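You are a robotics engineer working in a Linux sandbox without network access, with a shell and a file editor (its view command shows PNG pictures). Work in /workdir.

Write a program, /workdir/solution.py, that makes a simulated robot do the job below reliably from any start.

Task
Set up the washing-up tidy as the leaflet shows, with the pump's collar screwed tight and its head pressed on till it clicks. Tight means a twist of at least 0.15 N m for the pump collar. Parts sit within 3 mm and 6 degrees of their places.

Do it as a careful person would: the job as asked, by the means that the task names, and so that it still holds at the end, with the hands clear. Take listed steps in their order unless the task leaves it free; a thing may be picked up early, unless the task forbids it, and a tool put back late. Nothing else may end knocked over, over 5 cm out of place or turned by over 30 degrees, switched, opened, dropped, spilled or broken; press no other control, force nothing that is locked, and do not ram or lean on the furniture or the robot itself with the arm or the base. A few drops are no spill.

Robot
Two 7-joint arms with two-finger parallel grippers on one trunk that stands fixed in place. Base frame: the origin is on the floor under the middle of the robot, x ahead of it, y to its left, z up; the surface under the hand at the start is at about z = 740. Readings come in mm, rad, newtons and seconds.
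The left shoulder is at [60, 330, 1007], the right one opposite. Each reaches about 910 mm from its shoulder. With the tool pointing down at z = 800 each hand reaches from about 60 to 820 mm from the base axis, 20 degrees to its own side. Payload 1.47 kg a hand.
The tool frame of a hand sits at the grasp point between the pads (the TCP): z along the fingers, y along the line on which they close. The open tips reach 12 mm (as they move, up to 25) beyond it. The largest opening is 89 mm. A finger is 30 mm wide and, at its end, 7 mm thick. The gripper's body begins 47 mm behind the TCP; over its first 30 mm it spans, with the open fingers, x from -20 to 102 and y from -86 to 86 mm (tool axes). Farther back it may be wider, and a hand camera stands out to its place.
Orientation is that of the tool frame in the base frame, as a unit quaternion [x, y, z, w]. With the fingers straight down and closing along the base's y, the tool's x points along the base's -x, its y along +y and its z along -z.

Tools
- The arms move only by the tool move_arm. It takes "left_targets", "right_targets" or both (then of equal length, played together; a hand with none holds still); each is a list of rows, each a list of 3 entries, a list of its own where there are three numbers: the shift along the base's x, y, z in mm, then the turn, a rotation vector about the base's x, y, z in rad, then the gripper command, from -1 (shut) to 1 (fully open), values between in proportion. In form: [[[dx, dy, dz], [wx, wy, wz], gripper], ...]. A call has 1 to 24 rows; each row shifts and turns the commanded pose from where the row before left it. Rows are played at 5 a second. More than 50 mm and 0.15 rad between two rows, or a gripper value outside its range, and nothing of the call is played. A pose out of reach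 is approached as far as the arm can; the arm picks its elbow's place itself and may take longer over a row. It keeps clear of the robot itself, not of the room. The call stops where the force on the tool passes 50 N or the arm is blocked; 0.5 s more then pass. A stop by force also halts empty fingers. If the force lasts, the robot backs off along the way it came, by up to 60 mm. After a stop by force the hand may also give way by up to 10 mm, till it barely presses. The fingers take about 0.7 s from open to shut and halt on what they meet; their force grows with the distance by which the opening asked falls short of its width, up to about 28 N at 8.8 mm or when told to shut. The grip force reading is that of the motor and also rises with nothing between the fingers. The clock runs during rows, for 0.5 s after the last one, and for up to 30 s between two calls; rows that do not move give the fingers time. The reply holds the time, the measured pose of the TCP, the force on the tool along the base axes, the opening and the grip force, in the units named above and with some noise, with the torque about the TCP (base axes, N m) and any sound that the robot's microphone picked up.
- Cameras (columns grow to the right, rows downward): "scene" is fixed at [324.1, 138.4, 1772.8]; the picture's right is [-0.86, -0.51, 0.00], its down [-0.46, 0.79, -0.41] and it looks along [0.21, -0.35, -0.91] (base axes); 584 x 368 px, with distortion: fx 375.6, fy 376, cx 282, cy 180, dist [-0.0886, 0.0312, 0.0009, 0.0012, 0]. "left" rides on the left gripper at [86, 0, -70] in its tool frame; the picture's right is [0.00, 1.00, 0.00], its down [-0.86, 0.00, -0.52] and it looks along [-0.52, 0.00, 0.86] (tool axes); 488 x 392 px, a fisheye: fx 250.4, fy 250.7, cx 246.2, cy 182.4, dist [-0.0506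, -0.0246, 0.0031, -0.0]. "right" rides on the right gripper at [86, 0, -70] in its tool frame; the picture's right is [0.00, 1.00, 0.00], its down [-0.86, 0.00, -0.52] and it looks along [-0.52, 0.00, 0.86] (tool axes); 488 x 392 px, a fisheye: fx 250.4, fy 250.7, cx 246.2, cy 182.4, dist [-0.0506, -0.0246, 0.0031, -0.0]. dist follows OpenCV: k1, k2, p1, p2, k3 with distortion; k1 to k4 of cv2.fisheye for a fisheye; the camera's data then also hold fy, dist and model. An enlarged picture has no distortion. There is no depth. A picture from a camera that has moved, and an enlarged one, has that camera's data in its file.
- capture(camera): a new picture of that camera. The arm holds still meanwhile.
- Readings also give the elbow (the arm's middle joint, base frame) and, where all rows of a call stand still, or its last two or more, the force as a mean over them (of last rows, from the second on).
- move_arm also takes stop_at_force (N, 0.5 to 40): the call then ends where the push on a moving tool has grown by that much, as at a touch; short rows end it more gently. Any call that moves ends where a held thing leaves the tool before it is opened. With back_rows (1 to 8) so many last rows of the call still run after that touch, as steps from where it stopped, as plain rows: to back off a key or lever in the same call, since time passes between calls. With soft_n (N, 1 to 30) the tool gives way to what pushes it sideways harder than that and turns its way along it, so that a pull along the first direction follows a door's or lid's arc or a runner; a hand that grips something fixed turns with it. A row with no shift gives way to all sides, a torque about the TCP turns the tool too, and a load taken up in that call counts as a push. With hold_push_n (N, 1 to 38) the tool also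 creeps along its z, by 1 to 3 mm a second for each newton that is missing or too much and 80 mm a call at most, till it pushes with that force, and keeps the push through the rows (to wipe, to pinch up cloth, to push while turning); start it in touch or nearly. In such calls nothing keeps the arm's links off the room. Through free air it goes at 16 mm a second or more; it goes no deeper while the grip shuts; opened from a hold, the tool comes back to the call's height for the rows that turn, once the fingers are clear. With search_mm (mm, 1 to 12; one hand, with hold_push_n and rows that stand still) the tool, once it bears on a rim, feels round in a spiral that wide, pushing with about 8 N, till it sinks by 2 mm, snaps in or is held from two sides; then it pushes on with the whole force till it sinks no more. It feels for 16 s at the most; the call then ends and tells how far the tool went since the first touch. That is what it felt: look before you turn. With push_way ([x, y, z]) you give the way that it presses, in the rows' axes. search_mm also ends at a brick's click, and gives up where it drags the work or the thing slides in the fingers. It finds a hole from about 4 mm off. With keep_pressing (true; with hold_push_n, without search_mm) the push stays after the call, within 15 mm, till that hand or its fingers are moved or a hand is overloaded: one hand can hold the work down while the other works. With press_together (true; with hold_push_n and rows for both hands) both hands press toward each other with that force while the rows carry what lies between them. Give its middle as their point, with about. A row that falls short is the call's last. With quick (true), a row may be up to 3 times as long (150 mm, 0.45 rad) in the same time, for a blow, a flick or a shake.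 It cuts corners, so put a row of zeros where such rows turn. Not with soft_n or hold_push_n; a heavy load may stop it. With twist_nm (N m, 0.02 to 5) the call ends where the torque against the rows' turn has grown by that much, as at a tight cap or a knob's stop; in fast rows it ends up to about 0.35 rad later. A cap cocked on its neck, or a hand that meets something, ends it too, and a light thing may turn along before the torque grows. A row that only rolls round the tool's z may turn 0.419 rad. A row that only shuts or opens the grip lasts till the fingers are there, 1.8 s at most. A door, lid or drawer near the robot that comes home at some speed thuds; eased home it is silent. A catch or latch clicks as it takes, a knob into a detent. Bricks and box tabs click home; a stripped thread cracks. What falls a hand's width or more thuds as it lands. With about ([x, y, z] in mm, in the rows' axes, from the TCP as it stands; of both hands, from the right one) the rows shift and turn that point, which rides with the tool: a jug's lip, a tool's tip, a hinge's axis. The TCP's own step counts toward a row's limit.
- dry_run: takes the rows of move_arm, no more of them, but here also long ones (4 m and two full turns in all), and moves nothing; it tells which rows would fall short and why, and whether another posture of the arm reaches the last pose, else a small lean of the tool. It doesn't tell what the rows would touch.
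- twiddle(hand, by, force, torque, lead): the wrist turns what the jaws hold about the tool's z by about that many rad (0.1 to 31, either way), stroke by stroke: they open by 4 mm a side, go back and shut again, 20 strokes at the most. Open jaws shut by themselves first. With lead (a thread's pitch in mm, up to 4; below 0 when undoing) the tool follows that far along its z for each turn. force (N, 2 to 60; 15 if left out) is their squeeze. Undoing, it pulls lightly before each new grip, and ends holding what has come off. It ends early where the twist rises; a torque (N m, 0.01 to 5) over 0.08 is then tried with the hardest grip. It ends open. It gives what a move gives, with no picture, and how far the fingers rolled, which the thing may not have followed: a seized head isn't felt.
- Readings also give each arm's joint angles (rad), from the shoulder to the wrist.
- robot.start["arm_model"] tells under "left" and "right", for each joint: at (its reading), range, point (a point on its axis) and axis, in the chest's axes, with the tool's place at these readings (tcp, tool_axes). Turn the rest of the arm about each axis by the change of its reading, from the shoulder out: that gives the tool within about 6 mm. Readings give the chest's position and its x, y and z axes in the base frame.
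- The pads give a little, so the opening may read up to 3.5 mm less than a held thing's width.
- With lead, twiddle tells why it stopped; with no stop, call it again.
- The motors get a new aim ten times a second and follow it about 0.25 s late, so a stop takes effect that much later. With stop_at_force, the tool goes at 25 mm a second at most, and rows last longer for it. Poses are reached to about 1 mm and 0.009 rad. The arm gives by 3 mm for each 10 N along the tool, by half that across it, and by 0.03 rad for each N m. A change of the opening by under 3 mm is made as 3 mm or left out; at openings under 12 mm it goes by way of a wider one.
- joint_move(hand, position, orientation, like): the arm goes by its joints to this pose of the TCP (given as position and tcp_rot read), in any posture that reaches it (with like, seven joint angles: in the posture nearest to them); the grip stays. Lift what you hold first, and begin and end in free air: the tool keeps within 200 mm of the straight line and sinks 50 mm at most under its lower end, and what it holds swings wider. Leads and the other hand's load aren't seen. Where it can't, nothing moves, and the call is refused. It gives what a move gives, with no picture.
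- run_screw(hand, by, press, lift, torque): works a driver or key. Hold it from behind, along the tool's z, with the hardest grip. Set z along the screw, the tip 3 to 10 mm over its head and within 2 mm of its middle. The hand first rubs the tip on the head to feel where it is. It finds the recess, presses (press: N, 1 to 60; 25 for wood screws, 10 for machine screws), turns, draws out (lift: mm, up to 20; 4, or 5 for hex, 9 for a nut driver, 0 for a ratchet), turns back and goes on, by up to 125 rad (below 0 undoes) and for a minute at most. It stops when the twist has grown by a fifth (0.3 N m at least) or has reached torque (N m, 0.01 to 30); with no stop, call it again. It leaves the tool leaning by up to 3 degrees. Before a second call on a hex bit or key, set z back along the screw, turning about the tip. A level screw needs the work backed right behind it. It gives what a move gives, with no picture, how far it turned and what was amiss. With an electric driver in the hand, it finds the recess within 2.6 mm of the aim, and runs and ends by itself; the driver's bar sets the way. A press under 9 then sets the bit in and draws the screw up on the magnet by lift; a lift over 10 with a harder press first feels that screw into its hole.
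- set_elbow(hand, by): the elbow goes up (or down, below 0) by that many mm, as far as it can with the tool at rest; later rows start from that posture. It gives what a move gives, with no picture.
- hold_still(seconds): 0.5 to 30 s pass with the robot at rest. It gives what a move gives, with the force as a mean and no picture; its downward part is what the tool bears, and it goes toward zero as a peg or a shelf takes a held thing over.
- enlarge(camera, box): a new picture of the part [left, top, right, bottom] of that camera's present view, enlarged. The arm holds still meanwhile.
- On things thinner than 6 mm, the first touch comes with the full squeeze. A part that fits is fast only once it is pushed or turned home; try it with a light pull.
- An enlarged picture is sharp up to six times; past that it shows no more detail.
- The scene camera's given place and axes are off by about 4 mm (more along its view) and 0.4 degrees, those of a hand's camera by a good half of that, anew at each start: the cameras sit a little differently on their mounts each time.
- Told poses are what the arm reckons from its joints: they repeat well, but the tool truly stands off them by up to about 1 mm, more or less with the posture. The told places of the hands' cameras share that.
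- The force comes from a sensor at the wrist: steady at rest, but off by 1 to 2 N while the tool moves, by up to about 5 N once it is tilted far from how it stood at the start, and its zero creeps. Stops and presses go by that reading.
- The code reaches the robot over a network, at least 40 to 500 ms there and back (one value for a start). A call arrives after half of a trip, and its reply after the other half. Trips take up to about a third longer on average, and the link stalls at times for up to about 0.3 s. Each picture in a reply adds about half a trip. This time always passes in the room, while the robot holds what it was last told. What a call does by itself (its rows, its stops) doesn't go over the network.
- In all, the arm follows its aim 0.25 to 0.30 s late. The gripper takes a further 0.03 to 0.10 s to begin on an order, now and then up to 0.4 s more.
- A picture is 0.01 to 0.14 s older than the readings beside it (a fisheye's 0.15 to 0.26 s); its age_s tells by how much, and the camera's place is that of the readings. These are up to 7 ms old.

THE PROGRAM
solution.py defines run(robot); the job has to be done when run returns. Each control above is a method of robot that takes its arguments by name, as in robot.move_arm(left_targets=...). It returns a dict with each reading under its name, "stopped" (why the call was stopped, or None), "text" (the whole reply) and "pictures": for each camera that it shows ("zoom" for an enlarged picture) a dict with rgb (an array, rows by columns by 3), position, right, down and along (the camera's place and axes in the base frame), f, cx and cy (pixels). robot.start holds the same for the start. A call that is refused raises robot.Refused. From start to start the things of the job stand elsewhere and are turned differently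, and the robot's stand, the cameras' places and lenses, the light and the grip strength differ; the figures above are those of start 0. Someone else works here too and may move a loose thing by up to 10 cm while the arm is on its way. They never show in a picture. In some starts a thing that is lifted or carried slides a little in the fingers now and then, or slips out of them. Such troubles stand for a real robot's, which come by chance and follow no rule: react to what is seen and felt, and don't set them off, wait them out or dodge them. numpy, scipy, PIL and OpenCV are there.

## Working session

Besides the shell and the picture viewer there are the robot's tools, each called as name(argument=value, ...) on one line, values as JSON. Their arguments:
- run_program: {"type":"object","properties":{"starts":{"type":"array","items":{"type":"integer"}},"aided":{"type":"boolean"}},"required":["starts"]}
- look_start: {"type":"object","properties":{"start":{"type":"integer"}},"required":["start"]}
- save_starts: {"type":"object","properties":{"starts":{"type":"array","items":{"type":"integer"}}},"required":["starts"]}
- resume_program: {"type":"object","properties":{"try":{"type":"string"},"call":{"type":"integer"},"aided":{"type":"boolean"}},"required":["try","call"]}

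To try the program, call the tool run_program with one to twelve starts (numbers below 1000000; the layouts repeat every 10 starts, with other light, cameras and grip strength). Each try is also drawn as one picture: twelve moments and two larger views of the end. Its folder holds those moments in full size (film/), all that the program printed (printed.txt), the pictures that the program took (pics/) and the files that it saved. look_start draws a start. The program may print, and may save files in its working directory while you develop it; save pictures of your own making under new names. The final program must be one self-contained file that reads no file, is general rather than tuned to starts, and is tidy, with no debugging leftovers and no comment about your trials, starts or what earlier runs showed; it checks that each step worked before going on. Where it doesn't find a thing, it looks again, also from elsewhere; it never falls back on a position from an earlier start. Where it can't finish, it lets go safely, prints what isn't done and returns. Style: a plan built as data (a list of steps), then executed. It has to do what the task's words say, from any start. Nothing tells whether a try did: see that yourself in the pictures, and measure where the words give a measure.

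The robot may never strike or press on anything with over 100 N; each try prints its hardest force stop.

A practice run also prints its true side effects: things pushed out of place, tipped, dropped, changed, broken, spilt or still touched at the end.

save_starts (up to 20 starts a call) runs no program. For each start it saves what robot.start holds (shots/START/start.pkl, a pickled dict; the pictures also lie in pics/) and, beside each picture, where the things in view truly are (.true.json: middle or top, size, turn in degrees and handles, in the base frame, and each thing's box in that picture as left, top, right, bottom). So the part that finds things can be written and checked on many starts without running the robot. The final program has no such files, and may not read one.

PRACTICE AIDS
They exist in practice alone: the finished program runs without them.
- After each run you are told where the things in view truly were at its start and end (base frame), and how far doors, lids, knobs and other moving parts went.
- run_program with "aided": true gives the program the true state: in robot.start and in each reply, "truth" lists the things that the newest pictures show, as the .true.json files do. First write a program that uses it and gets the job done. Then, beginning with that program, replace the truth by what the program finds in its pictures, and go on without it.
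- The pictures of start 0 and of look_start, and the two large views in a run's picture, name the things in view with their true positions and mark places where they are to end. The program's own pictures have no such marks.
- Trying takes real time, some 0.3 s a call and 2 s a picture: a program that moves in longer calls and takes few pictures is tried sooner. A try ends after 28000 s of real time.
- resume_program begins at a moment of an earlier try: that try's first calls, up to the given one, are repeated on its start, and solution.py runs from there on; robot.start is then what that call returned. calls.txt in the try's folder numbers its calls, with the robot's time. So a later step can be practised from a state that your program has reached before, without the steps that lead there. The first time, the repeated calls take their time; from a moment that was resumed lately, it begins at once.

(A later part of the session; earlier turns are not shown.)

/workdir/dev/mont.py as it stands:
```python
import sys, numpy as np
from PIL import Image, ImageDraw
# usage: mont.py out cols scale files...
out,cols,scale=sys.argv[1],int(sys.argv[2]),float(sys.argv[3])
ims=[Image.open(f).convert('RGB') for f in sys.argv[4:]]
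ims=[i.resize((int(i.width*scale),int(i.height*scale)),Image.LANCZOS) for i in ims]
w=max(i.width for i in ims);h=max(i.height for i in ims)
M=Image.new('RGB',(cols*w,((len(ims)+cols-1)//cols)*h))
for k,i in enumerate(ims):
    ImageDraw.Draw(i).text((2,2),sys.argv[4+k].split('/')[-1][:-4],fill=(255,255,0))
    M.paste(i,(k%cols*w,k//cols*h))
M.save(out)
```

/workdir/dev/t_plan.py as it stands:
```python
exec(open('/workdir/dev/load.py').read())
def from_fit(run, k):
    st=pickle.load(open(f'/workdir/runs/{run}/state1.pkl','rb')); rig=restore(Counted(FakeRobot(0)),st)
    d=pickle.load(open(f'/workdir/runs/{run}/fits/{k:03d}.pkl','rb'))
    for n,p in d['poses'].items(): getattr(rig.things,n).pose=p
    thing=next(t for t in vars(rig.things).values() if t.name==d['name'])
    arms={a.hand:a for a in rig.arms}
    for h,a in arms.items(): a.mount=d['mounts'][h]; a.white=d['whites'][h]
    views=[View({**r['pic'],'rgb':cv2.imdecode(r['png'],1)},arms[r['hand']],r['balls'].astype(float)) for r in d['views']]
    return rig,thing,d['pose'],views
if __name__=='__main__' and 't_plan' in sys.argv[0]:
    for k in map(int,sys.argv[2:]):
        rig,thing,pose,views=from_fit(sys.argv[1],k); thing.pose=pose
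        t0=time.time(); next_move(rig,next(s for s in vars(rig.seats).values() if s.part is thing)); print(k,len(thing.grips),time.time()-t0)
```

```bash
cd /workdir; sed -n '/STEP 7/,/STEP 10/p' runs/021_start32/log.txt | cut -c1-200 ; echo; sed -n '/STEP 1 /,/STEP 2/p' runs/021_start39/log.txt | cut -c1-230
```

```text
STEP 7 press the pump head on till it clicks call 314 t 638.3 cpu 127
  move pump head right cost 8.5 w 24 flaw 0.7 seat | tilt 30 az 60 cam -120 -> tilt 30 az 60 cam -120 at [560.  -9. 904.] up [0. 0. 1.]
   [61] pump head mid [665.  -62.8 761.1] tilt 0.1 yaw -89.8 score 0.77 [0.8  0.75] share [1. 1.] moved 0.3 {t0 s0.77 g193 c0.60 | t0 s0.77 g193 c0.60 | t173 s0.47 g95 c0.63 | t90 s0.32 g44 c0.51 | t1
   gripped 23.6 of 23.5 off [ 0.3  0.3 -0.9] force [-0.2  0.1  0.3]
   [62] pump head mid [662.4 -62.2 786.4] tilt 0.6 yaw -97.0 score 0.76 [0.77 0.79] share [0.76 0.85] moved 2.9 
  move pump head right cost 3.8 w 24 flaw 0.7 seat | tilt 30 az 60 cam -120 -> tilt 30 az 66 cam -113 at [560.  -9. 904.] up [0. 0. 1.]
   DROP pump head from [629. -85. 821.]
>>> press the pump head on till it clicks: the pump head was let fall by the test
  seek pump head [([671.0, -7.0, 761.0], 0.43), ([670.0, -4.0, 764.0], 0.3), ([670.0, -9.0, 762.0], 0.22)]
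   [63] pump head mid [671.2  -6.5 761.5] tilt 180.0 yaw 33.5 score 0.73 [0.75 0.74] share [1. 1.] moved -1.0 {t180 s0.73 g233 c0.59 | t180 s0.73 g233 c0.59 | t88 s0.51 g119 c0.64 | t0 s0.38 g70 c0.65
  move pump head left cost 103.1 w 22 flaw 2.0 set down | tilt 0 az -22 cam 4 -> tilt 0 az 75 cam -165 at [527. 152. 776.] up [-0.  0. -1.]
   [64] pump head mid [670.8  -6.2 761.4] tilt 179.9 yaw 33.4 score 0.67 [0.64 0.72] share [0.73 1.  ] moved 0.5 {t180 s0.68 g170 c0.66 | t180 s0.68 g170 c0.66 | t45 s0.39 g57 c0.73}
   gripped 22.8 of 22.0 off [-0.4  0.1 -0.5] force [ 0.3  0.4 -0.3]
   [65] pump head mid [671.8  -6.4 787.7] tilt 179.3 yaw 33.7 score 0.81 [0.9  0.78] share [0.64 0.87] moved 1.2 
  move pump head left cost 101.0 w 22 flaw 2.0 set down | tilt 0 az -124 cam 3 -> tilt 1 az 137 cam 59 at [514. 122. 776.] up [ 0. -0. -1.]
   bears at [ 0.  -0.4 -2.4 -0.2 -0.2  0.2] force [0.  0.6 0.3]
  move pump head left cost 22.7 w 22 flaw 2.0 set down | tilt 15 az -89 cam 90 -> tilt 75 az -118 cam -118 at [519. 149. 766.] up [-0.5 -0.9  0. ]
   [66] pump head mid [513.4 139.4 761.8] tilt 180.0 yaw 90.2 score 0.72 [0.73 0.72] share [1. 1.] moved 1.3 {t180 s0.72 g193 c0.70 | t180 s0.72 g193 c0.70 | t0 s0.47 g88 c0.63 | t91 s0.43 g62 c0.55 |
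   gripped 22.8 of 22.0 off [ 0.2 -0.2  0.6] force [ 0.3  0.4 -0.4]
   [67] pump head mid [513.3 139.8 787.6] tilt 179.6 yaw 90.1 score 0.75 [0.77 0.76] share [0.82 0.76] moved 0.6 
  move pump head left cost 21.0 w 22 flaw 2.0 set down | tilt 15 az -90 cam 90 -> tilt 76 az -118 cam -118 at [499. 149. 766.] up [-0.5 -0.9  0. ]
   refused joint_move it found no way there; nothing moved
   bears at [ 0.5 -0.3 -4.5 -0.3  0.1  0.1] force [ 0.1 -0.4  0.4]
  move pump head left cost 8.7 w 22 flaw 2.0 seat | tilt 67 az 62 cam 63 -> tilt 23 az 90 cam -90 at [560.  -9. 904.] up [0. 0. 1.]
   [68] pump head mid [471.2 161.4 758. ] tilt 89.9 yaw 121.3 score 0.70 [0.65 0.78] share [1.   0.91] moved 38.6 {t93 s0.16 g-21 c0.19 | t90 s0.70 g168 c0.72 | t90 s0.49 g92 c0.60 | t90 s0.37 g50 c0.
   changed [-23.59  22.06 -21.21  -1.23  -1.31  -0.38]
  move pump head left cost 9.5 w 22 flaw 2.0 seat | tilt 67 az 32 cam 25 -> tilt 22 az -15 cam 165 at [560.  -9. 904.] up [0. 0. 1.]
   [69] pump head mid [471.1 161.3 758.7] tilt 89.9 yaw 121.2 score 0.69 [0.66 0.76] share [1.   0.83] moved 0.7 {t90 s0.69 g164 c0.75 | t90 s0.69 g164 c0.75 | t80 s0.41 g67 c0.63 | t90 s0.46 g85 c0.5
   ! call 402 t 822 move_arm 5 stopped in row 9 (left hand): the force on the tool changed by as much as was asked; the commanded pose now lies on the row's line, as far along as th  
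   gripped 33.6 of 22.0 off [-6.2 -4.2  3.3] force [ 0.6  1.  -0.6]
>>> press the pump head on till it clicks: the fingers missed the pump head
  seek pump head [([471.0, 160.0, 760.0], 0.36), ([470.0, 161.0, 759.0], 0.3), ([474.0, 157.0, 774.0], 0.28)]
   [70] pump head mid [471.5 160.9 759.2] tilt 89.8 yaw 121.0 score 0.78 [0.86 0.71] share [1. 1.] moved -1.0 {t90 s0.77 g213 c0.85 | t90 s0.77 g213 c0.85 | t90 s0.57 g118 c0.79 | t90 s0.41 g64 c0.73 
  move pump head left cost 9.2 w 22 flaw 2.0 seat | tilt 67 az 32 cam 25 -> tilt 22 az -15 cam 165 at [560.  -9. 904.] up [0. 0. 1.]
   [71] pump head mid [470.9 161.5 758.3] tilt 88.3 yaw 121.6 score 0.79 [0.76 0.84] share [1.   0.82] moved 1.3 {t88 s0.79 g191 c0.73 | t88 s0.79 g191 c0.73 | t90 s0.45 g75 c0.66 | t90 s0.37 g54 c0.6
   gripped 23.2 of 22.0 off [0.1 0.7 0.9] force [0.8 1.2 2.1]
   [72] pump head mid [469.4 160.9 782.6] tilt 88.4 yaw 123.0 score 0.82 [0.81 0.89] share [0.55 0.48] moved 1.2 
  move pump head left cost 2.0 w 22 flaw 2.0 seat | tilt 66 az 34 cam 20 -> tilt 22 az -12 cam 164 at [560.  -9. 904.] up [0. 0. 1.]
   [73] pump head mid [559.8 -26.8 933.6] tilt 0.6 yaw -89.2 score 0.77 [0.74 0.86] share [0.88 0.5 ] moved 0.2 
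   [74] pump barrel mid [560.   -8.6 844.3] tilt 0.0 yaw -149.6 score 0.58 [0.62 0.6 ] share [0.25 0.29] moved 0.7 
   miss [  0.5   0.8 -19.   -0.6  -0.1  -0.8]
   ! call 445 t 902 move_arm 6 stopped in row 4 (left hand): the force on the tool changed by as much as was asked; the commanded pose now lies on the row's line, as far along as th  
   bears at [ 0.1 -0.6  7.9  0.4 -0.1  0.1] force [0.2 0.3 1. ]
   push [ 0.1 -0.1 -0.3] [-1.   0.9  2.9] 0
   push [ 0.7 -0.1 -2. ] [-1.2  1.   4.8] 0
   push [ 0.4  0.  -2.6] [-1.7  2.1  7.4] 0
   push [ 0.5 -0.5 -3. ] [-1.9  2.3  9.5] 0
   push [ 0.8 -0.4 -3.8] [-2.5  2.8 13. ] 0
   ! call 451 t 910 move_arm   HEARD  snap
   push [ 0.5 -0.2 -8.2] [1.1 1.  9.6] 1
   ease [-0.5  0.2 -8. ] [ 1.8 -1.   4.5]
   ease [-0.5  0.5 -7.8] [ 1.3 -0.8  2.4]
   [75] pump head mid [560.5 -26.6 914.9] tilt 1.2 yaw -89.7 score 0.86 [0.89 0.85] share [1.   0.88] moved 1.3 
   [76] pump barrel mid [560.3  -9.3 845.2] tilt 0.0 yaw -150.0 score 0.60 [0.66 0.7 ] share [0.1  0.13] moved 1.2 
   seated miss [ 0.1  0.   1.   0.6 -1.1 -0.3] True
STEP 8 point the spout at the cradle call 458 t 918.0 cpu 193
STEP 9 stand the cloth rail in its holes call 458 t 918.0 cpu 193
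  move cloth rail right cost 0.3 w 6 flaw 0.0 seat | tilt 7 az 91 cam -90 -> tilt 8 az -90 cam 90 at [ 597. -125.  759.] up [0. 0. 1.]
   [77] cloth rail mid [ 703.1 -100.3  823.3] tilt 0.4 yaw -90.1 score 0.72 [0.63 0.82] share [0.79 0.92] moved 0.6 {t1 s0.51 g232 c0.77 | t0 s0.72 g344 c0.79}
   gripped 6.0 of 6.0 off [-0.7  0.3 -0.3] force [0.  0.7 0.4]
   [78] cloth rail mid [ 703.  -100.7  878.8] tilt 1.1 yaw 89.4 score 0.67 [0.66 0.71] share [0.89 0.73] moved 0.7 
  move cloth rail right cost 0.2 w 6 flaw 0.0 seat | tilt 7 az 85 cam -90 -> tilt 7 az -85 cam 90 at [ 597. -125.  759.] up [0. 0. 1.]
   DROP cloth rail from [ 673. -109.  877.]
>>> stand the cloth rail in its holes: the cloth rail was let fall by the test
  seek cloth rail [([695.0, -209.0, 756.0], 0.4), ([694.0, -208.0, 755.0], 0.35), ([737.0, -169.0, 812.0], 0.24)]
   [79] cloth rail mid [ 695.7 -211.1  752.7] tilt 87.0 yaw 6.7 score 0.63 [0.71 0.59] share [0.75 1.  ] moved -1.0 {t87 s0.62 g465 c0.96 | t87 s0.62 g467 c0.96 | t88 s0.62 g456 c0.78 | t86 s0.56 g394
  move cloth rail right cost 34.7 w 6 flaw 4.0 seat | tilt 27 az 106 cam -86 -> tilt 60 az -0 cam -0 at [ 597. -125.  759.] up [0. 0. 1.]
   [80] cloth rail mid [ 694.2 -205.3  748.1] tilt 86.7 yaw -173.3 score 0.62 [0.51 0.73] share [0.93 1.  ] moved 7.5 {t85 s0.58 g433 c0.90 | t84 s0.58 g421 c0.92 | t90 s0.45 g277 c0.86}
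   changed [-1.53  5.8  -4.57 -0.01  0.01  0.  ]
  move cloth rail right cost 49.1 w 6 flaw 4.0 set down | tilt 6 az -141 cam 97 -> tilt 0 az 165 cam -0 at [563. 140. 757.] up [-1.  0.  0.]
   [81] cloth rail mid [ 696.  -206.3  753.4] tilt 87.5 yaw -173.4 score 0.67 [0.65 0.72] share [0.92 0.78] moved 5.7 {t88 s0.66 g535 c0.91 | t89 s0.61 g474 c0.89 | t90 s0.45 g293 c0.86 | t90 s0.41 g2
   changed [ 1.79 -0.94  5.3   0.01 -0.   -0.  ]
  move cloth rail right cost 33.8 w 6 flaw 4.0 seat | tilt 28 az 106 cam -86 -> tilt 60 az -0 cam -0 at [ 597. -125.  759.] up [0. 0. 1.]
   [82] cloth rail mid [ 693.  -204.6  747.5] tilt 86.7 yaw -173.1 score 0.63 [0.53 0.74] share [0.93 0.97] moved 6.8 {t87 s0.60 g466 c0.86 | t89 s0.56 g417 c0.91 | t90 s0.38 g193 c0.77 | t93 s0.55 g3
   changed [-3.03  1.64 -5.91 -0.01 -0.01  0.01]
  move cloth rail right cost 17.1 w 0 flaw 0.0 drag | tilt 0 az 1 cam 90 -> tilt 0 az 1 cam 90 at [ 696. -164.  744.] up [ 0.1 -1.   0.1]
   [83] cloth rail mid [ 696.5 -208.5  752.4] tilt 91.1 yaw 6.4 score 0.47 [0.55 0.4 ] share [0.98 0.97] moved 7.2 {t90 s0.44 g312 c0.83 | t90 s0.48 g360 c0.91 | t91 s0.47 g348 c0.91}
  move cloth rail right cost 48.2 w 6 flaw 4.0 set down | tilt 3 az 165 cam 96 -> tilt 0 az 165 cam -0 at [563. 140. 757.] up [-1.  0.  0.]
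   [84] cloth rail mid [ 696.2 -207.6  753.7] tilt 88.5 yaw -173.5 score 0.63 [0.58 0.71] share [0.95 0.83] moved 1.6 {t89 s0.62 g509 c0.95 | t86 s0.60 g451 c0.92 | t90 s0.43 g279 c0.93 | t90 s0.43 g2
   ! call 514 t 1021 move_arm  stopped in row 1 (right hand): the held thing left the tool; the commanded pose is now the measured one  
   gripped 0.0 of 6.0 off [0.1 0.3 0.7] force [0.3 0.2 0.6]
>>> stand the cloth rail in its holes: the fingers missed the cloth rail
  seek cloth rail [([696.0, -210.0, 755.0], 0.42), ([701.0, -213.0, 755.0], 0.26), ([693.0, -200.0, 758.0], 0.25)]
   [85] cloth rail mid [ 695.7 -208.4  751.9] tilt 88.2 yaw 7.3 score 0.55 [0.62 0.5 ] share [0.92 1.  ] moved -1.0 {t88 s0.55 g453 c0.94 | t87 s0.54 g433 c0.89}
  move cloth rail right cost 43.1 w 6 flaw 4.0 seat | tilt 21 az 109 cam -84 -> tilt 68 az -0 cam -0 at [ 597. -125.  759.] up [0. 0. 1.]
   [86] cloth rail mid [ 695.3 -206.3  749.8] tilt 87.0 yaw -172.8 score 0.65 [0.58 0.74] share [1. 1.] moved 3.0 {t87 s0.66 g553 c0.91 | t87 s0.64 g408 c0.63 | t90 s0.41 g242 c0.85 | t93 s0.62 g385 c
   gripped 6.0 of 6.0 off [-1.1 -1.1 -0.2] force [-1.  -0.6  2.2]
   [87] cloth rail mid [ 694.8 -207.1  776.7] tilt 87.6 yaw -172.8 score 0.59 [0.59 0.62] share [0.87 0.9 ] moved 2.6 
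  move cloth rail right cost 35.6 w 6 flaw 4.0 seat | tilt 21 az 115 cam -85 -> tilt 68 az -1 cam -1 at [ 597. -125.  759.] up [0. 0. 1.]
   refused joint_move it found no way there; nothing moved
   [88] cloth rail mid [ 596.  -123.5  853.6] tilt 0.9 yaw -88.0 score 0.61 [0.7  0.54] share [0.96 0.9 ] moved 2.0 
   [89] tray mid [560.1 -89.2 761.5] tilt 0.2 yaw -89.6 score 0.66 [0.66 0.76] share [0.35 0.21] moved 0.6 
   miss [  2.2   0.3 -25.8   0.6  -0.7  -1.6]
   bears at [ 0.3 -0.4  1.9 -0.  -0.4  0.1] force [-0.1  0.5 -1.7]
   [90] cloth rail mid [ 597.2 -125.   828.7] tilt 0.3 yaw -89.6 score 0.65 [0.66 0.67] share [0.92 0.93] moved 1.5 
   [91] tray mid [560.1 -89.8 762.4] tilt 0.1 yaw -90.0 score 0.64 [0.65 0.7 ] share [0.36 0.3 ] moved 1.1 
   seated miss [ 0.2  0.3 -0.   0.1 -0.2 -0.4] True
STEP 10 check that all still sits call 563 t 1104.3 cpu 233

STEP 1 set the sponge cradle into the middle pocket call 92 t 166.7 cpu 52
  move sponge cradle right cost 0.3 w 52 flaw 0.0 seat | tilt 14 az -1 cam 67 -> tilt 0 az 0 cam 90 at [548.  10. 759.] up [0. 0. 1.]
   [16] BAD sponge cradle mid [444.2   0.6 772.2] tilt 16.9 yaw -110.3 score 0.07 [0.08 0.06] share [0.99 1.  ] moved 2.3 {t17 s0.07 g-366 c0.19 | t136 s0.22 g2 c0.53 | t94 s0.21 g-19 c0.37 | t0 s0.25 g112 c0.48 | t90 s0.15 g-118 
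>>> set the sponge cradle into the middle pocket: the sponge cradle is not where it was
  seek sponge cradle [([392.0, 64.0, 762.0], 0.4), ([385.0, 58.0, 761.0], 0.21), ([405.0, 65.0, 771.0], 0.2)]
   [17] sponge cradle mid [392.3  64.3 760.7] tilt 0.1 yaw 44.0 score 0.63 [0.62 0.66] share [1. 1.] moved -1.0 {t0 s0.65 g1112 c0.82 | t0 s0.65 g1112 c0.82}
  move sponge cradle left cost 0.1 w 52 flaw 0.0 seat | tilt 0 az -41 cam 44 -> tilt 0 az 0 cam 90 at [548.  10. 759.] up [0. 0. 1.]
   [18] sponge cradle mid [392.3  63.3 761.1] tilt 0.0 yaw -135.9 score 0.54 [0.49 0.61] share [0.89 1.  ] moved 1.1 {t0 s0.56 g888 c0.82 | t0 s0.56 g897 c0.81}
   gripped 52.0 of 52.0 off [0.1 0.  0.2] force [-0.1  0.4  0.1]
   [19] sponge cradle mid [392.2  63.3 786.6] tilt 0.4 yaw -135.8 score 0.49 [0.5 0.5] share [0.9  0.96] moved 0.4 
  move sponge cradle left cost 0.1 w 52 flaw 0.0 seat | tilt 0 az -176 cam 44 -> tilt 1 az -162 cam 90 at [548.  10. 759.] up [0. 0. 1.]
   [20] sponge cradle mid [546.9   9.5 804.6] tilt 0.7 yaw -90.3 score 0.67 [0.7  0.66] share [0.96 0.96] moved 1.0 
   [21] tray mid [561.1   9.6 762.8] tilt 0.1 yaw -89.9 score 0.67 [0.79 0.63] share [0.31 0.4 ] moved 0.8 
   miss [  1.4   0.2 -24.2   0.2  -0.7   0.4]
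   bears at [-0.   0.2  1.   0.1  0.1  0.1] force [-0.3 -0.2  0.7]
   [22] sponge cradle mid [548.1  10.  780.7] tilt 0.2 yaw -89.9 score 0.72 [0.73 0.74] share [0.87 0.89] moved 0.7 
   [23] tray mid [561.1   9.7 762.8] tilt 0.1 yaw -90.0 score 0.64 [0.65 0.69] share [0.34 0.37] moved 0.1 
   seated miss [ 0.  -0.2 -0.2  0.2  0.  -0.1] True
STEP 2 set the brush dish into the round pocket call 142 t 253.3 cpu 69
```

```bash
cd /workdir; sed -n '/DROP cloth/,/STEP 10/p' runs/021_start34/log.txt | cut -c1-200 ; echo; sed -n '/DROP cloth/,/STEP 10/p' runs/021_start38/log.txt | cut -c1-200; for s in 34 38; do sed -n '/DROP pump/,/STEP 8/p' runs/021_start$s/log.txt | grep -E "move|gripped|bears|changed|!" | cut -c1-160; done
```

```text
   DROP cloth rail from [667.  -4. 879.]
>>> stand the cloth rail in its holes: the cloth rail was let fall by the test
  seek cloth rail [([708.0, -137.0, 753.0], 0.45), ([710.0, -134.0, 762.0], 0.25)]
   [67] cloth rail mid [ 710.  -135.9  753.1] tilt 89.0 yaw 4.8 score 0.59 [0.56 0.63] share [1. 1.] moved -1.0 {t89 s0.59 g540 c0.90 | t89 s0.59 g542 c0.90 | t90 s0.53 g448 c0.88 | t90 s0.53 g446 c0.
  move cloth rail right cost 48.2 w 6 flaw 4.0 set down | tilt 5 az -164 cam -85 -> tilt 0 az -90 cam -0 at [ 607. -199.  756.] up [ 1. -0.  0.]
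   [68] cloth rail mid [ 712.6 -134.8  752.9] tilt 88.3 yaw 4.7 score 0.61 [0.56 0.67] share [0.97 1.  ] moved 2.8 {t90 s0.56 g446 c0.88 | t90 s0.56 g437 c0.95 | t92 s0.55 g369 c0.86 | t88 s0.61 g507 
   gripped 5.2 of 6.0 off [ 0.3 -0.5  0.2] force [0.5 0.4 0.1]
   ! call 417 t 747 move_arm 12 stopped in row 4 (right hand): the held thing left the tool; the commanded pose is now the measured one  
>>> stand the cloth rail in its holes: the cloth rail slipped out of the fingers
  seek cloth rail [([711.0, -136.0, 752.0], 0.45), ([708.0, -140.0, 759.0], 0.38), ([709.0, -138.0, 767.0], 0.25)]
   [69] cloth rail mid [ 712.8 -135.1  751.3] tilt 87.6 yaw 4.7 score 0.54 [0.57 0.53] share [1. 1.] moved -1.0 {t88 s0.55 g475 c0.96 | t88 s0.54 g462 c0.96}
   [70] BAD cloth rail mid [ 758.2 -251.   808.6] tilt 22.8 yaw -89.2 score 0.16 [0.07 0.25] share [0.98 0.98] moved -1.0 {t23 s0.16 g-65 c0.87 | t90 s0.35 g159 c0.79 | t90 s0.30 g124 c0.80 | t69 s0.3
   [71] BAD cloth rail mid [814.9  -7.2 814.1] tilt 153.3 yaw 12.9 score 0.22 [0.11 0.34] share [1.   0.98] moved -1.0 {t153 s0.22 g-10 c0.83 | t141 s0.10 g-175 c0.90 | t20 s0.11 g-148 c0.91 | t53 s0.
  move cloth rail right cost 48.5 w 6 flaw 4.0 set down | tilt 5 az -149 cam -85 -> tilt 0 az -90 cam -0 at [ 607. -199.  756.] up [ 1. -0.  0.]
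   [72] cloth rail mid [ 711.5 -135.   752.5] tilt 89.9 yaw -176.7 score 0.57 [0.48 0.68] share [0.96 1.  ] moved 1.7 {t90 s0.57 g465 c0.85 | t90 s0.56 g446 c0.95 | t90 s0.50 g371 c0.84 | t90 s0.40 g2
   gripped 6.0 of 6.0 off [ 0.6  0.1 -0.3] force [ 0.4 -0.3  0.1]
   [73] cloth rail mid [ 712.2 -136.4  775.5] tilt 88.2 yaw -176.8 score 0.64 [0.65 0.65] share [0.88 0.85] moved 3.1 
  move cloth rail right cost 82.9 w 6 flaw 4.0 set down | tilt 0 az -167 cam -87 -> tilt 5 az 154 cam 45 at [ 627. -248.  756.] up [0.7 0.7 0. ]
   bears at [ 0.2 -0.1 -1.7 -0.2 -0.   0.2] force [0.6 0.  0.5]
  move cloth rail right cost 40.2 w 6 flaw 3.0 seat | tilt 8 az -46 cam 135 -> tilt 90 az -8 cam 82 at [598. -25. 758.] up [0. 0. 1.]
   [74] cloth rail mid [ 679.6 -205.3  751.5] tilt 90.3 yaw 135.0 score 0.71 [0.64 0.79] share [0.78 0.91] moved 7.1 {t90 s0.63 g448 c0.94 | t90 s0.71 g533 c0.91 | t90 s0.71 g533 c0.91 | t90 s0.71 g53
   changed [ 3.57 -5.53 -2.69  0.    0.01 -0.  ]
  move cloth rail right cost 53.3 w 6 flaw 4.0 set down | tilt 0 az -172 cam 45 -> tilt 0 az -73 cam 17 at [ 610. -220.  756.] up [1.  0.3 0. ]
   [75] cloth rail mid [ 674.9 -201.1  751. ] tilt 89.7 yaw -45.0 score 0.66 [0.63 0.72] share [1.   0.98] moved 6.4 {t90 s0.67 g577 c0.87 | t90 s0.65 g544 c0.76 | t90 s0.59 g461 c0.76}
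   changed [-4.72  4.26 -0.57 -0.   -0.02  0.  ]
  move cloth rail right cost 53.8 w 6 flaw 4.0 set down | tilt 7 az -129 cam -135 -> tilt 7 az 152 cam 152 at [ 615. -167.  756.] up [ 0.9 -0.5  0. ]
   [76] cloth rail mid [ 676.  -200.4  753.2] tilt 90.0 yaw -44.7 score 0.65 [0.66 0.66] share [1.   0.92] moved 2.5 {t90 s0.65 g569 c0.87 | t90 s0.65 g562 c0.73 | t90 s0.42 g285 c0.74}
   gripped 6.0 of 6.0 off [-0.4 -0.2 -0.8] force [ 0.5  0.2 -0.1]
   [77] cloth rail mid [ 675.9 -200.8  779.9] tilt 90.0 yaw -44.6 score 0.68 [0.71 0.67] share [0.87 0.78] moved 1.2 
  move cloth rail right cost 48.5 w 6 flaw 4.0 set down | tilt 7 az -134 cam -135 -> tilt 7 az 151 cam 152 at [ 615. -167.  756.] up [ 0.9 -0.5  0. ]
   bears at [ 0.6  0.1 -1.1  0.1 -0.1 -0.1] force [ 0.6  0.2 -0.2]
  move cloth rail right cost 38.2 w 6 flaw 3.0 seat | tilt 7 az -118 cam -118 -> tilt 90 az -8 cam -98 at [598. -25. 758.] up [0. 0. 1.]
   [78] cloth rail mid [ 678.4 -199.6  752.7] tilt 90.3 yaw 61.4 score 0.60 [0.55 0.66] share [1.   0.92] moved 2.9 {t90 s0.58 g489 c0.93 | t90 s0.58 g490 c0.93 | t90 s0.57 g473 c0.96}
   gripped 6.0 of 6.0 off [-0.   0.3  0.6] force [0.2 0.2 0.5]
   [79] cloth rail mid [ 679.8 -199.2  779.1] tilt 90.7 yaw 61.1 score 0.61 [0.72 0.5 ] share [0.87 0.67] moved 1.7 
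  move cloth rail right cost 34.8 w 6 flaw 3.0 seat | tilt 8 az -124 cam -119 -> tilt 90 az -8 cam -98 at [598. -25. 758.] up [0. 0. 1.]
   refused joint_move it found no way there; nothing moved
   refused joint_move it found no way there; nothing moved
   [80] cloth rail mid [599.4 -25.7 851. ] tilt 1.0 yaw 89.9 score 0.76 [0.75 0.8 ] share [0.96 0.72] moved 2.2 
   [81] tray mid [561.5   9.8 760.5] tilt 0.3 yaw -90.6 score 0.57 [0.51 0.71] share [0.34 0.26] moved 0.8 
   miss [ -2.4  -0.1 -24.1  -0.1   1.   -0.4]
   bears at [ 0.7  0.2  1.2  0.   0.1 -0.1] force [0.8 0.1 0.3]
   [82] cloth rail mid [597.3 -25.4 827.9] tilt 0.2 yaw 90.5 score 0.74 [0.68 0.85] share [0.92 0.77] moved 1.4 
   [83] tray mid [560.2   9.7 761.5] tilt 0.1 yaw -89.7 score 0.58 [0.58 0.68] share [0.35 0.2 ] moved 1.6 
   seated miss [ 0.1  0.4 -0.1  0.2 -0.  -0.2] True
STEP 10 check that all still sits call 529 t 932.1 cpu 185

   DROP cloth rail from [ 647. -175.  891.]
>>> stand the cloth rail in its holes: the cloth rail was let fall by the test
  seek cloth rail [([769.0, -349.0, 800.0], 0.22), ([739.0, -310.0, 815.0], 0.19), ([760.0, -233.0, 809.0], 0.17)]
   [67] BAD cloth rail mid [ 774.4 -348.1  802.2] tilt 142.0 yaw -80.1 score 0.32 [0.36 0.28] share [1. 1.] moved -1.0 {t142 s0.32 g141 c0.77 | t99 s0.27 g66 c0.87 | t146 s0.29 g100 c0.82 | t90 s0.47 
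   [68] BAD cloth rail mid [ 730.9 -307.5  812.2] tilt 108.0 yaw -58.8 score 0.22 [0.23 0.22] share [0.95 0.81] moved -1.0 {t108 s0.22 g6 c0.82 | t103 s0.23 g12 c0.87 | t128 s0.36 g83 c0.86 | t138 s0.
   [69] BAD cloth rail mid [ 766.9 -230.4  804.4] tilt 28.3 yaw 88.7 score 0.26 [0.22 0.31] share [1. 1.] moved -1.0 {t28 s0.26 g57 c0.79 | t99 s0.20 g-22 c0.71 | t119 s0.28 g59 c0.72 | t75 s0.31 g120
   [70] board mid [ 584.7 -140.   766.6] tilt 0.1 yaw -89.8 score 0.67 [0.6  0.75 0.66 0.67 0.66 0.67 0.69 0.67] share [0.4  0.84 0.46 0.37 0.6  0.65 0.42 0.33] moved 0.9 
   [71] leaflet mid [ 851.3 -398.6  871.3] tilt 0.0 yaw -90.7 score 0.60 [0.53 0.59 0.61 0.65 0.6  0.   0.   0.54] share [0.08 0.17 0.14 0.54 0.34 0.   0.   0.12] moved 0.8 
  seek cloth rail [([754.0, -356.0, 814.0], 0.18), ([701.0, -420.0, 749.0], 0.17), ([772.0, -338.0, 800.0], 0.17)]
   [72] cloth rail mid [ 750.2 -369.8  815.8] tilt 118.9 yaw 57.9 score 0.54 [0.64 0.46] share [0.97 1.  ] moved -1.0 {t70 s0.16 g-64 c0.70 | t19 s0.23 g13 c0.81 | t101 s0.25 g48 c0.76 | t40 s0.23 g14
   [73] BAD cloth rail mid [ 699.8 -420.1  746.3] tilt 90.0 yaw 19.7 score 0.13 [0.12 0.15] share [0.86 0.87] moved -1.0 {t90 s0.13 g-97 c0.80 | t144 s0.17 g-45 c0.89 | t138 s0.41 g109 c0.84 | t135 s0
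   [74] cloth rail mid [ 781.1 -345.   801.5] tilt 36.6 yaw 107.1 score 0.53 [0.58 0.5 ] share [1.   0.99] moved -1.0 {t111 s0.22 g3 c0.76 | t86 s0.37 g159 c0.79 | t37 s0.54 g448 c0.84 | t130 s0.27 g4
  move cloth rail right cost 25.2 w 6 flaw 3.0 seat | tilt 57 az 75 cam -61 -> tilt 68 az 90 cam 90 at [ 598. -176.  759.] up [0. 0. 1.]
   [75] BAD cloth rail mid [ 754.3 -366.1  814.3] tilt 113.4 yaw -127.5 score 0.28 [0.15 0.42] share [0.98 1.  ] moved 5.7 {t113 s0.28 g29 c0.86 | t131 s0.35 g201 c0.82 | t79 s0.27 g63 c0.80 | t35 s0.
>>> stand the cloth rail in its holes: the cloth rail is not where it was
  seek cloth rail [([782.0, -343.0, 795.0], 0.2), ([770.0, -324.0, 803.0], 0.19), ([783.0, -347.0, 792.0], 0.18)]
   [76] cloth rail mid [ 773.8 -347.3  791.1] tilt 36.5 yaw 107.0 score 0.44 [0.46 0.44] share [0.96 1.  ] moved -1.0 {t98 s0.24 g17 c0.83 | t115 s0.23 g2 c0.88 | t39 s0.32 g131 c0.86 | t116 s0.24 g-2
   [77] BAD cloth rail mid [ 758.2 -216.8  814.7] tilt 152.8 yaw 79.2 score 0.15 [0.22 0.08] share [0.97 0.98] moved -1.0 {t153 s0.15 g-86 c0.79 | t45 s0.22 g22 c0.84 | t55 s0.18 g-29 c0.72 | t143 s0.
   [78] BAD cloth rail mid [ 752.9 -332.5  824.5] tilt 63.1 yaw 57.9 score 0.23 [0.13 0.33] share [0.98 0.98] moved -1.0 {t63 s0.23 g-5 c0.70 | t96 s0.33 g157 c0.69 | t106 s0.25 g46 c0.65 | t99 s0.22 
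  move cloth rail right cost 11.3 w 6 flaw 0.0 seat | tilt 11 az -25 cam 106 -> tilt 45 az -10 cam 85 at [ 598. -176.  759.] up [0. 0. 1.]
   [79] BAD cloth rail mid [ 774.7 -348.   791.4] tilt 36.2 yaw 107.1 score 0.39 [0.47 0.32] share [0.96 0.91] moved 1.2 {t36 s0.39 g220 c0.85 | t129 s0.28 g82 c0.73 | t147 s0.33 g118 c0.80 | t36 s0.4
>>> stand the cloth rail in its holes: the cloth rail is not where it was
  seek cloth rail [([776.0, -352.0, 799.0], 0.24), ([723.0, -377.0, 823.0], 0.18), ([782.0, -362.0, 792.0], 0.17)]
   [80] cloth rail mid [ 780.2 -345.   796. ] tilt 143.5 yaw -72.3 score 0.56 [0.58 0.56] share [0.99 0.98] moved -1.0 {t144 s0.58 g516 c0.89 | t97 s0.23 g14 c0.85 | t96 s0.29 g93 c0.89 | t37 s0.23 g9
   [81] BAD cloth rail mid [ 723.9 -377.6  822.6] tilt 138.3 yaw 104.9 score 0.11 [0.14 0.08] share [1.   0.97] moved -1.0 {t138 s0.11 g-146 c0.70 | t83 s0.22 g8 c0.78 | t146 s0.24 g21 c0.93 | t96 s0.
   [82] BAD cloth rail mid [ 720.7 -427.1  791. ] tilt 97.6 yaw 32.6 score 0.17 [0.2  0.15] share [0.97 0.94] moved -1.0 {t98 s0.17 g-58 c0.73 | t108 s0.30 g71 c0.84 | t100 s0.18 g-41 c0.85 | t132 s0.
  move cloth rail right cost 53.3 w 6 flaw 4.0 set down | tilt 46 az 18 cam -163 -> tilt 8 az -0 cam -0 at [ 606. -350.  757.] up [ 1. -0.  0.]
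   [83] cloth rail mid [ 778.1 -346.6  795.8] tilt 143.5 yaw -73.0 score 0.65 [0.69 0.62] share [1.   0.93] moved 2.7 {t143 s0.66 g597 c0.88 | t99 s0.33 g129 c0.77 | t43 s0.31 g98 c0.67 | t95 s0.32 g1
   gripped 6.0 of 6.0 off [ 0.1  0.3 -0.3] force [ 0.3  0.1 -1. ]
   [84] cloth rail mid [ 782.4 -346.4  817.6] tilt 143.2 yaw -78.0 score 0.62 [0.6  0.68] share [0.86 0.76] moved 5.6 
  move cloth rail right cost 46.6 w 6 flaw 4.0 set down | tilt 46 az 17 cam -163 -> tilt 9 az 50 cam 91 at [514.  21. 756.] up [0. 1. 0.]
   bears at [-0.  -0.  -1.3 -0.1  0.   0.1] force [ 0.2  0.4 -0.3]
  move cloth rail left cost 27.0 w 6 flaw 0.0 seat | tilt 15 az -90 cam 0 -> tilt 75 az 0 cam -90 at [ 598. -176.  759.] up [0. 0. 1.]
   [85] cloth rail mid [513.3  88.6 751.8] tilt 89.9 yaw 179.9 score 0.58 [0.54 0.65] share [1.   0.92] moved 3.5 {t90 s0.60 g482 c0.89 | t90 s0.60 g482 c0.89}
   ! call 543 t 984 move_arm 5 stopped in row 6 (left hand): the force on the tool changed by as much as was asked; the commanded pose now lies on the row's line, as far along as th  
   gripped 16.8 of 6.0 off [-0.5  0.8  4.8] force [-0.4 -1.5 -0.3]
>>> stand the cloth rail in its holes: the fingers missed the cloth rail
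  seek cloth rail [([513.0, 87.0, 755.0], 0.38), ([509.0, 98.0, 751.0], 0.22), ([482.0, 119.0, 805.0], 0.21)]
   [86] cloth rail mid [514.4  88.8 752.5] tilt 90.0 yaw -179.9 score 0.60 [0.5  0.71] share [1. 1.] moved -1.0 {t90 s0.58 g537 c0.89 | t90 s0.59 g564 c0.89}
  move cloth rail left cost 39.0 w 6 flaw 3.0 seat | tilt 1 az 179 cam 0 -> tilt 90 az 0 cam -90 at [ 598. -176.  759.] up [0. 0. 1.]
   [87] cloth rail mid [513.5  89.9 751. ] tilt 89.8 yaw 180.0 score 0.74 [0.71 0.78] share [0.54 0.89] moved 2.1 {t90 s0.72 g503 c0.83 | t90 s0.72 g504 c0.83 | t90 s0.72 g504 c0.83 | t90 s0.72 g504 c
   gripped 6.0 of 6.0 off [-0.1  0.2 -0. ] force [-0.1 -1.  -0.2]
   [88] cloth rail mid [513.3  90.6 777.3] tilt 89.6 yaw 179.9 score 0.70 [0.72 0.72] share [0.68 0.72] moved 1.4 
  move cloth rail left cost 34.5 w 6 flaw 3.0 seat | tilt 1 az 22 cam -0 -> tilt 90 az -1 cam -91 at [ 598. -176.  759.] up [0. 0. 1.]
   [89] cloth rail mid [ 595.7 -177.1  851.2] tilt 0.2 yaw 89.7 score 0.63 [0.6  0.68] share [0.91 0.71] moved 2.4 
   [90] tray mid [ 560.4 -139.8  760.7] tilt 0.1 yaw -90.0 score 0.52 [0.41 0.76] share [0.48 0.29] moved 1.9 
   miss [  1.4   2.2 -24.3  -0.    0.2   0.3]
   bears at [-0.3 -0.5  0.7  0.  -0.3  0.3] force [-1.3  1.1  0.4]
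   [91] cloth rail mid [ 596.6 -175.2  827.6] tilt 0.1 yaw 90.2 score 0.62 [0.56 0.71] share [0.92 0.82] moved 0.9 
   [92] tray mid [ 560.1 -140.3  761.3] tilt 0.1 yaw -89.8 score 0.52 [0.43 0.71] share [0.5  0.35] moved 0.9 
   seated miss [ 0.8  0.  -0.1  0.1 -0.1 -0. ] True
STEP 10 check that all still sits call 591 t 1057.6 cpu 227
   [58] pump head mid [651.8 103.  760.8] tilt 0.0 yaw 0.5 score 0.82 [0.82 0.83] share [1. 1.] moved -1.0 {t0 s0.82 g258 c0.55 | t0 s0.82 g258 c0.55 | t39 s0.3
  move pump head left cost 1.1 w 24 flaw 0.0 seat | tilt 7 az -180 cam 1 -> tilt 8 az 90 cam -90 at [560.  91. 904.] up [0. 0. 1.]
   [59] pump head mid [651.4 103.1 761.2] tilt 0.0 yaw 0.6 score 0.79 [0.78 0.81] share [0.8 1. ] moved 0.6 {t0 s0.78 g200 c0.60 | t0 s0.78 g200 c0.60 | t0 s0.5
   gripped 23.6 of 23.5 off [-0.3  0.7  0.1] force [-0.3  1.   0.3]
   [60] pump head mid [651.2 103.1 796.6] tilt 0.8 yaw 0.5 score 0.83 [0.85 0.85] share [0.27 0.83] moved 0.8 
  move pump head left cost 0.2 w 24 flaw 0.0 seat | tilt 8 az -175 cam 1 -> tilt 7 az 92 cam -90 at [560.  91. 904.] up [0. 0. 1.]
   [61] pump head mid [560.5  74.1 934.3] tilt 0.8 yaw -90.0 score 0.85 [0.84 0.9 ] share [0.63 0.82] moved 0.6 
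   [62] pump barrel mid [561.   92.1 844.1] tilt 0.0 yaw 30.8 score 0.70 [0.8  0.68] share [0.23 0.16] moved 1.3 
   ! call 366 t 669 move_arm 6 stopped in row 3 (left hand): the force on the tool changed by as much as was asked; the commanded pose now lies on the row's lin
   bears at [ 0.2 -0.2  8.3  0.1  0.3  0.2] force [-0.9  1.4  1.8]
   ! call 371 t 675 move_arm   HEARD  snap
   [63] pump head mid [560.8  73.8 914.7] tilt 0.8 yaw -90.4 score 0.91 [0.9  0.95] share [0.76 1.  ] moved 0.2 
   [64] pump barrel mid [560.9  91.3 845.5] tilt 0.0 yaw 29.6 score 0.56 [0.69 0.55] share [0.13 0.07] moved 1.6 
   [58] pump head mid [ 638.  -185.3  760.6] tilt 0.0 yaw 119.2 score 0.78 [0.74 0.84] share [1. 1.] moved -1.0 {t0 s0.78 g212 c0.75 | t0 s0.78 g212 c0.75 | t90
  move pump head right cost 0.9 w 24 flaw 0.0 seat | tilt 8 az -46 cam 134 -> tilt 8 az 105 cam -75 at [560. -58. 904.] up [0. 0. 1.]
   [59] pump head mid [ 638.  -185.6  760.9] tilt 0.0 yaw 119.2 score 0.77 [0.79 0.77] share [1. 1.] moved 0.4 {t0 s0.76 g200 c0.62 | t0 s0.76 g200 c0.62 | t173
   gripped 23.6 of 23.5 off [ 0.3 -0.2 -0.2] force [0.1 0.4 0.8]
   [60] pump head mid [ 637.2 -185.4  786.8] tilt 0.7 yaw 118.9 score 0.76 [0.78 0.77] share [0.61 0.84] moved 1.3 
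  move pump head right cost 0.2 w 24 flaw 0.0 seat | tilt 7 az -46 cam 134 -> tilt 7 az 111 cam -74 at [560. -58. 904.] up [0. 0. 1.]
   [61] pump head mid [558.5 -74.1 933.2] tilt 0.2 yaw -89.8 score 0.78 [0.81 0.78] share [0.59 0.82] moved 1.6 
   [62] pump barrel mid [560.6 -58.4 844.6] tilt 0.0 yaw 104.4 score 0.65 [0.69 0.67] share [0.3  0.29] moved 0.8 
   bears at [-0.1 -0.3  5.4 -0.1  0.1 -0. ] force [0.6 0.5 0.8]
   ! call 375 t 709 move_arm   HEARD  snap
   [63] pump head mid [560.9 -76.1 914.7] tilt 1.8 yaw -89.6 score 0.86 [0.88 0.87] share [0.98 1.  ] moved 2.3 
   [64] pump barrel mid [561.  -60.1 846.4] tilt 0.0 yaw 105.9 score 0.43 [0.42 0.62] share [0.2  0.08] moved 2.5 
```

```bash
cd /workdir; python3 dev/mont.py /tmp/m.jpg 2 0.9 runs/021_start32/fits/080.jpg runs/021_start32/fits/081.jpg runs/021_start34/fits/074.jpg runs/021_start34/fits/075.jpg; cat dev/t_refit.py | head -30
```

```text
exec(open('/workdir/dev/t_plan.py').read())
run=sys.argv[1]
for f in sorted(glob.glob(f'/workdir/runs/{run}/fits/*.pkl'))[9:]:
    k=int(f[-7:-4]); d=pickle.load(open(f,'rb'))
    if len(sys.argv)>2 and not any(w in d['name'] for w in sys.argv[2:]): continue
    rig,thing,pose,views=from_fit(run,k)
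    others=[(t.mesh,t.pose) for t in rig.placed(thing)]
    old,=fit([Guess(thing,pose,LOOSE)],views,others,FINE[-1:])
    t0=time.time(); new=refit(Guess(thing,thing.pose if thing.pose is not None and length(thing.middle-old.middle)<10 else pose,LOOSE),views,others)
    print(k,thing.name,'%.2f -> %.2f'%(old.score,new.score),np.round(new.middle,1),'d %.1f'%length(new.middle-carry(pose,thing.mesh.middle)),'tilt %.1f'%(angle_between(new.pose[:3,2],Z)/DEG),'%.1fs'%(time.time()-t0))
```

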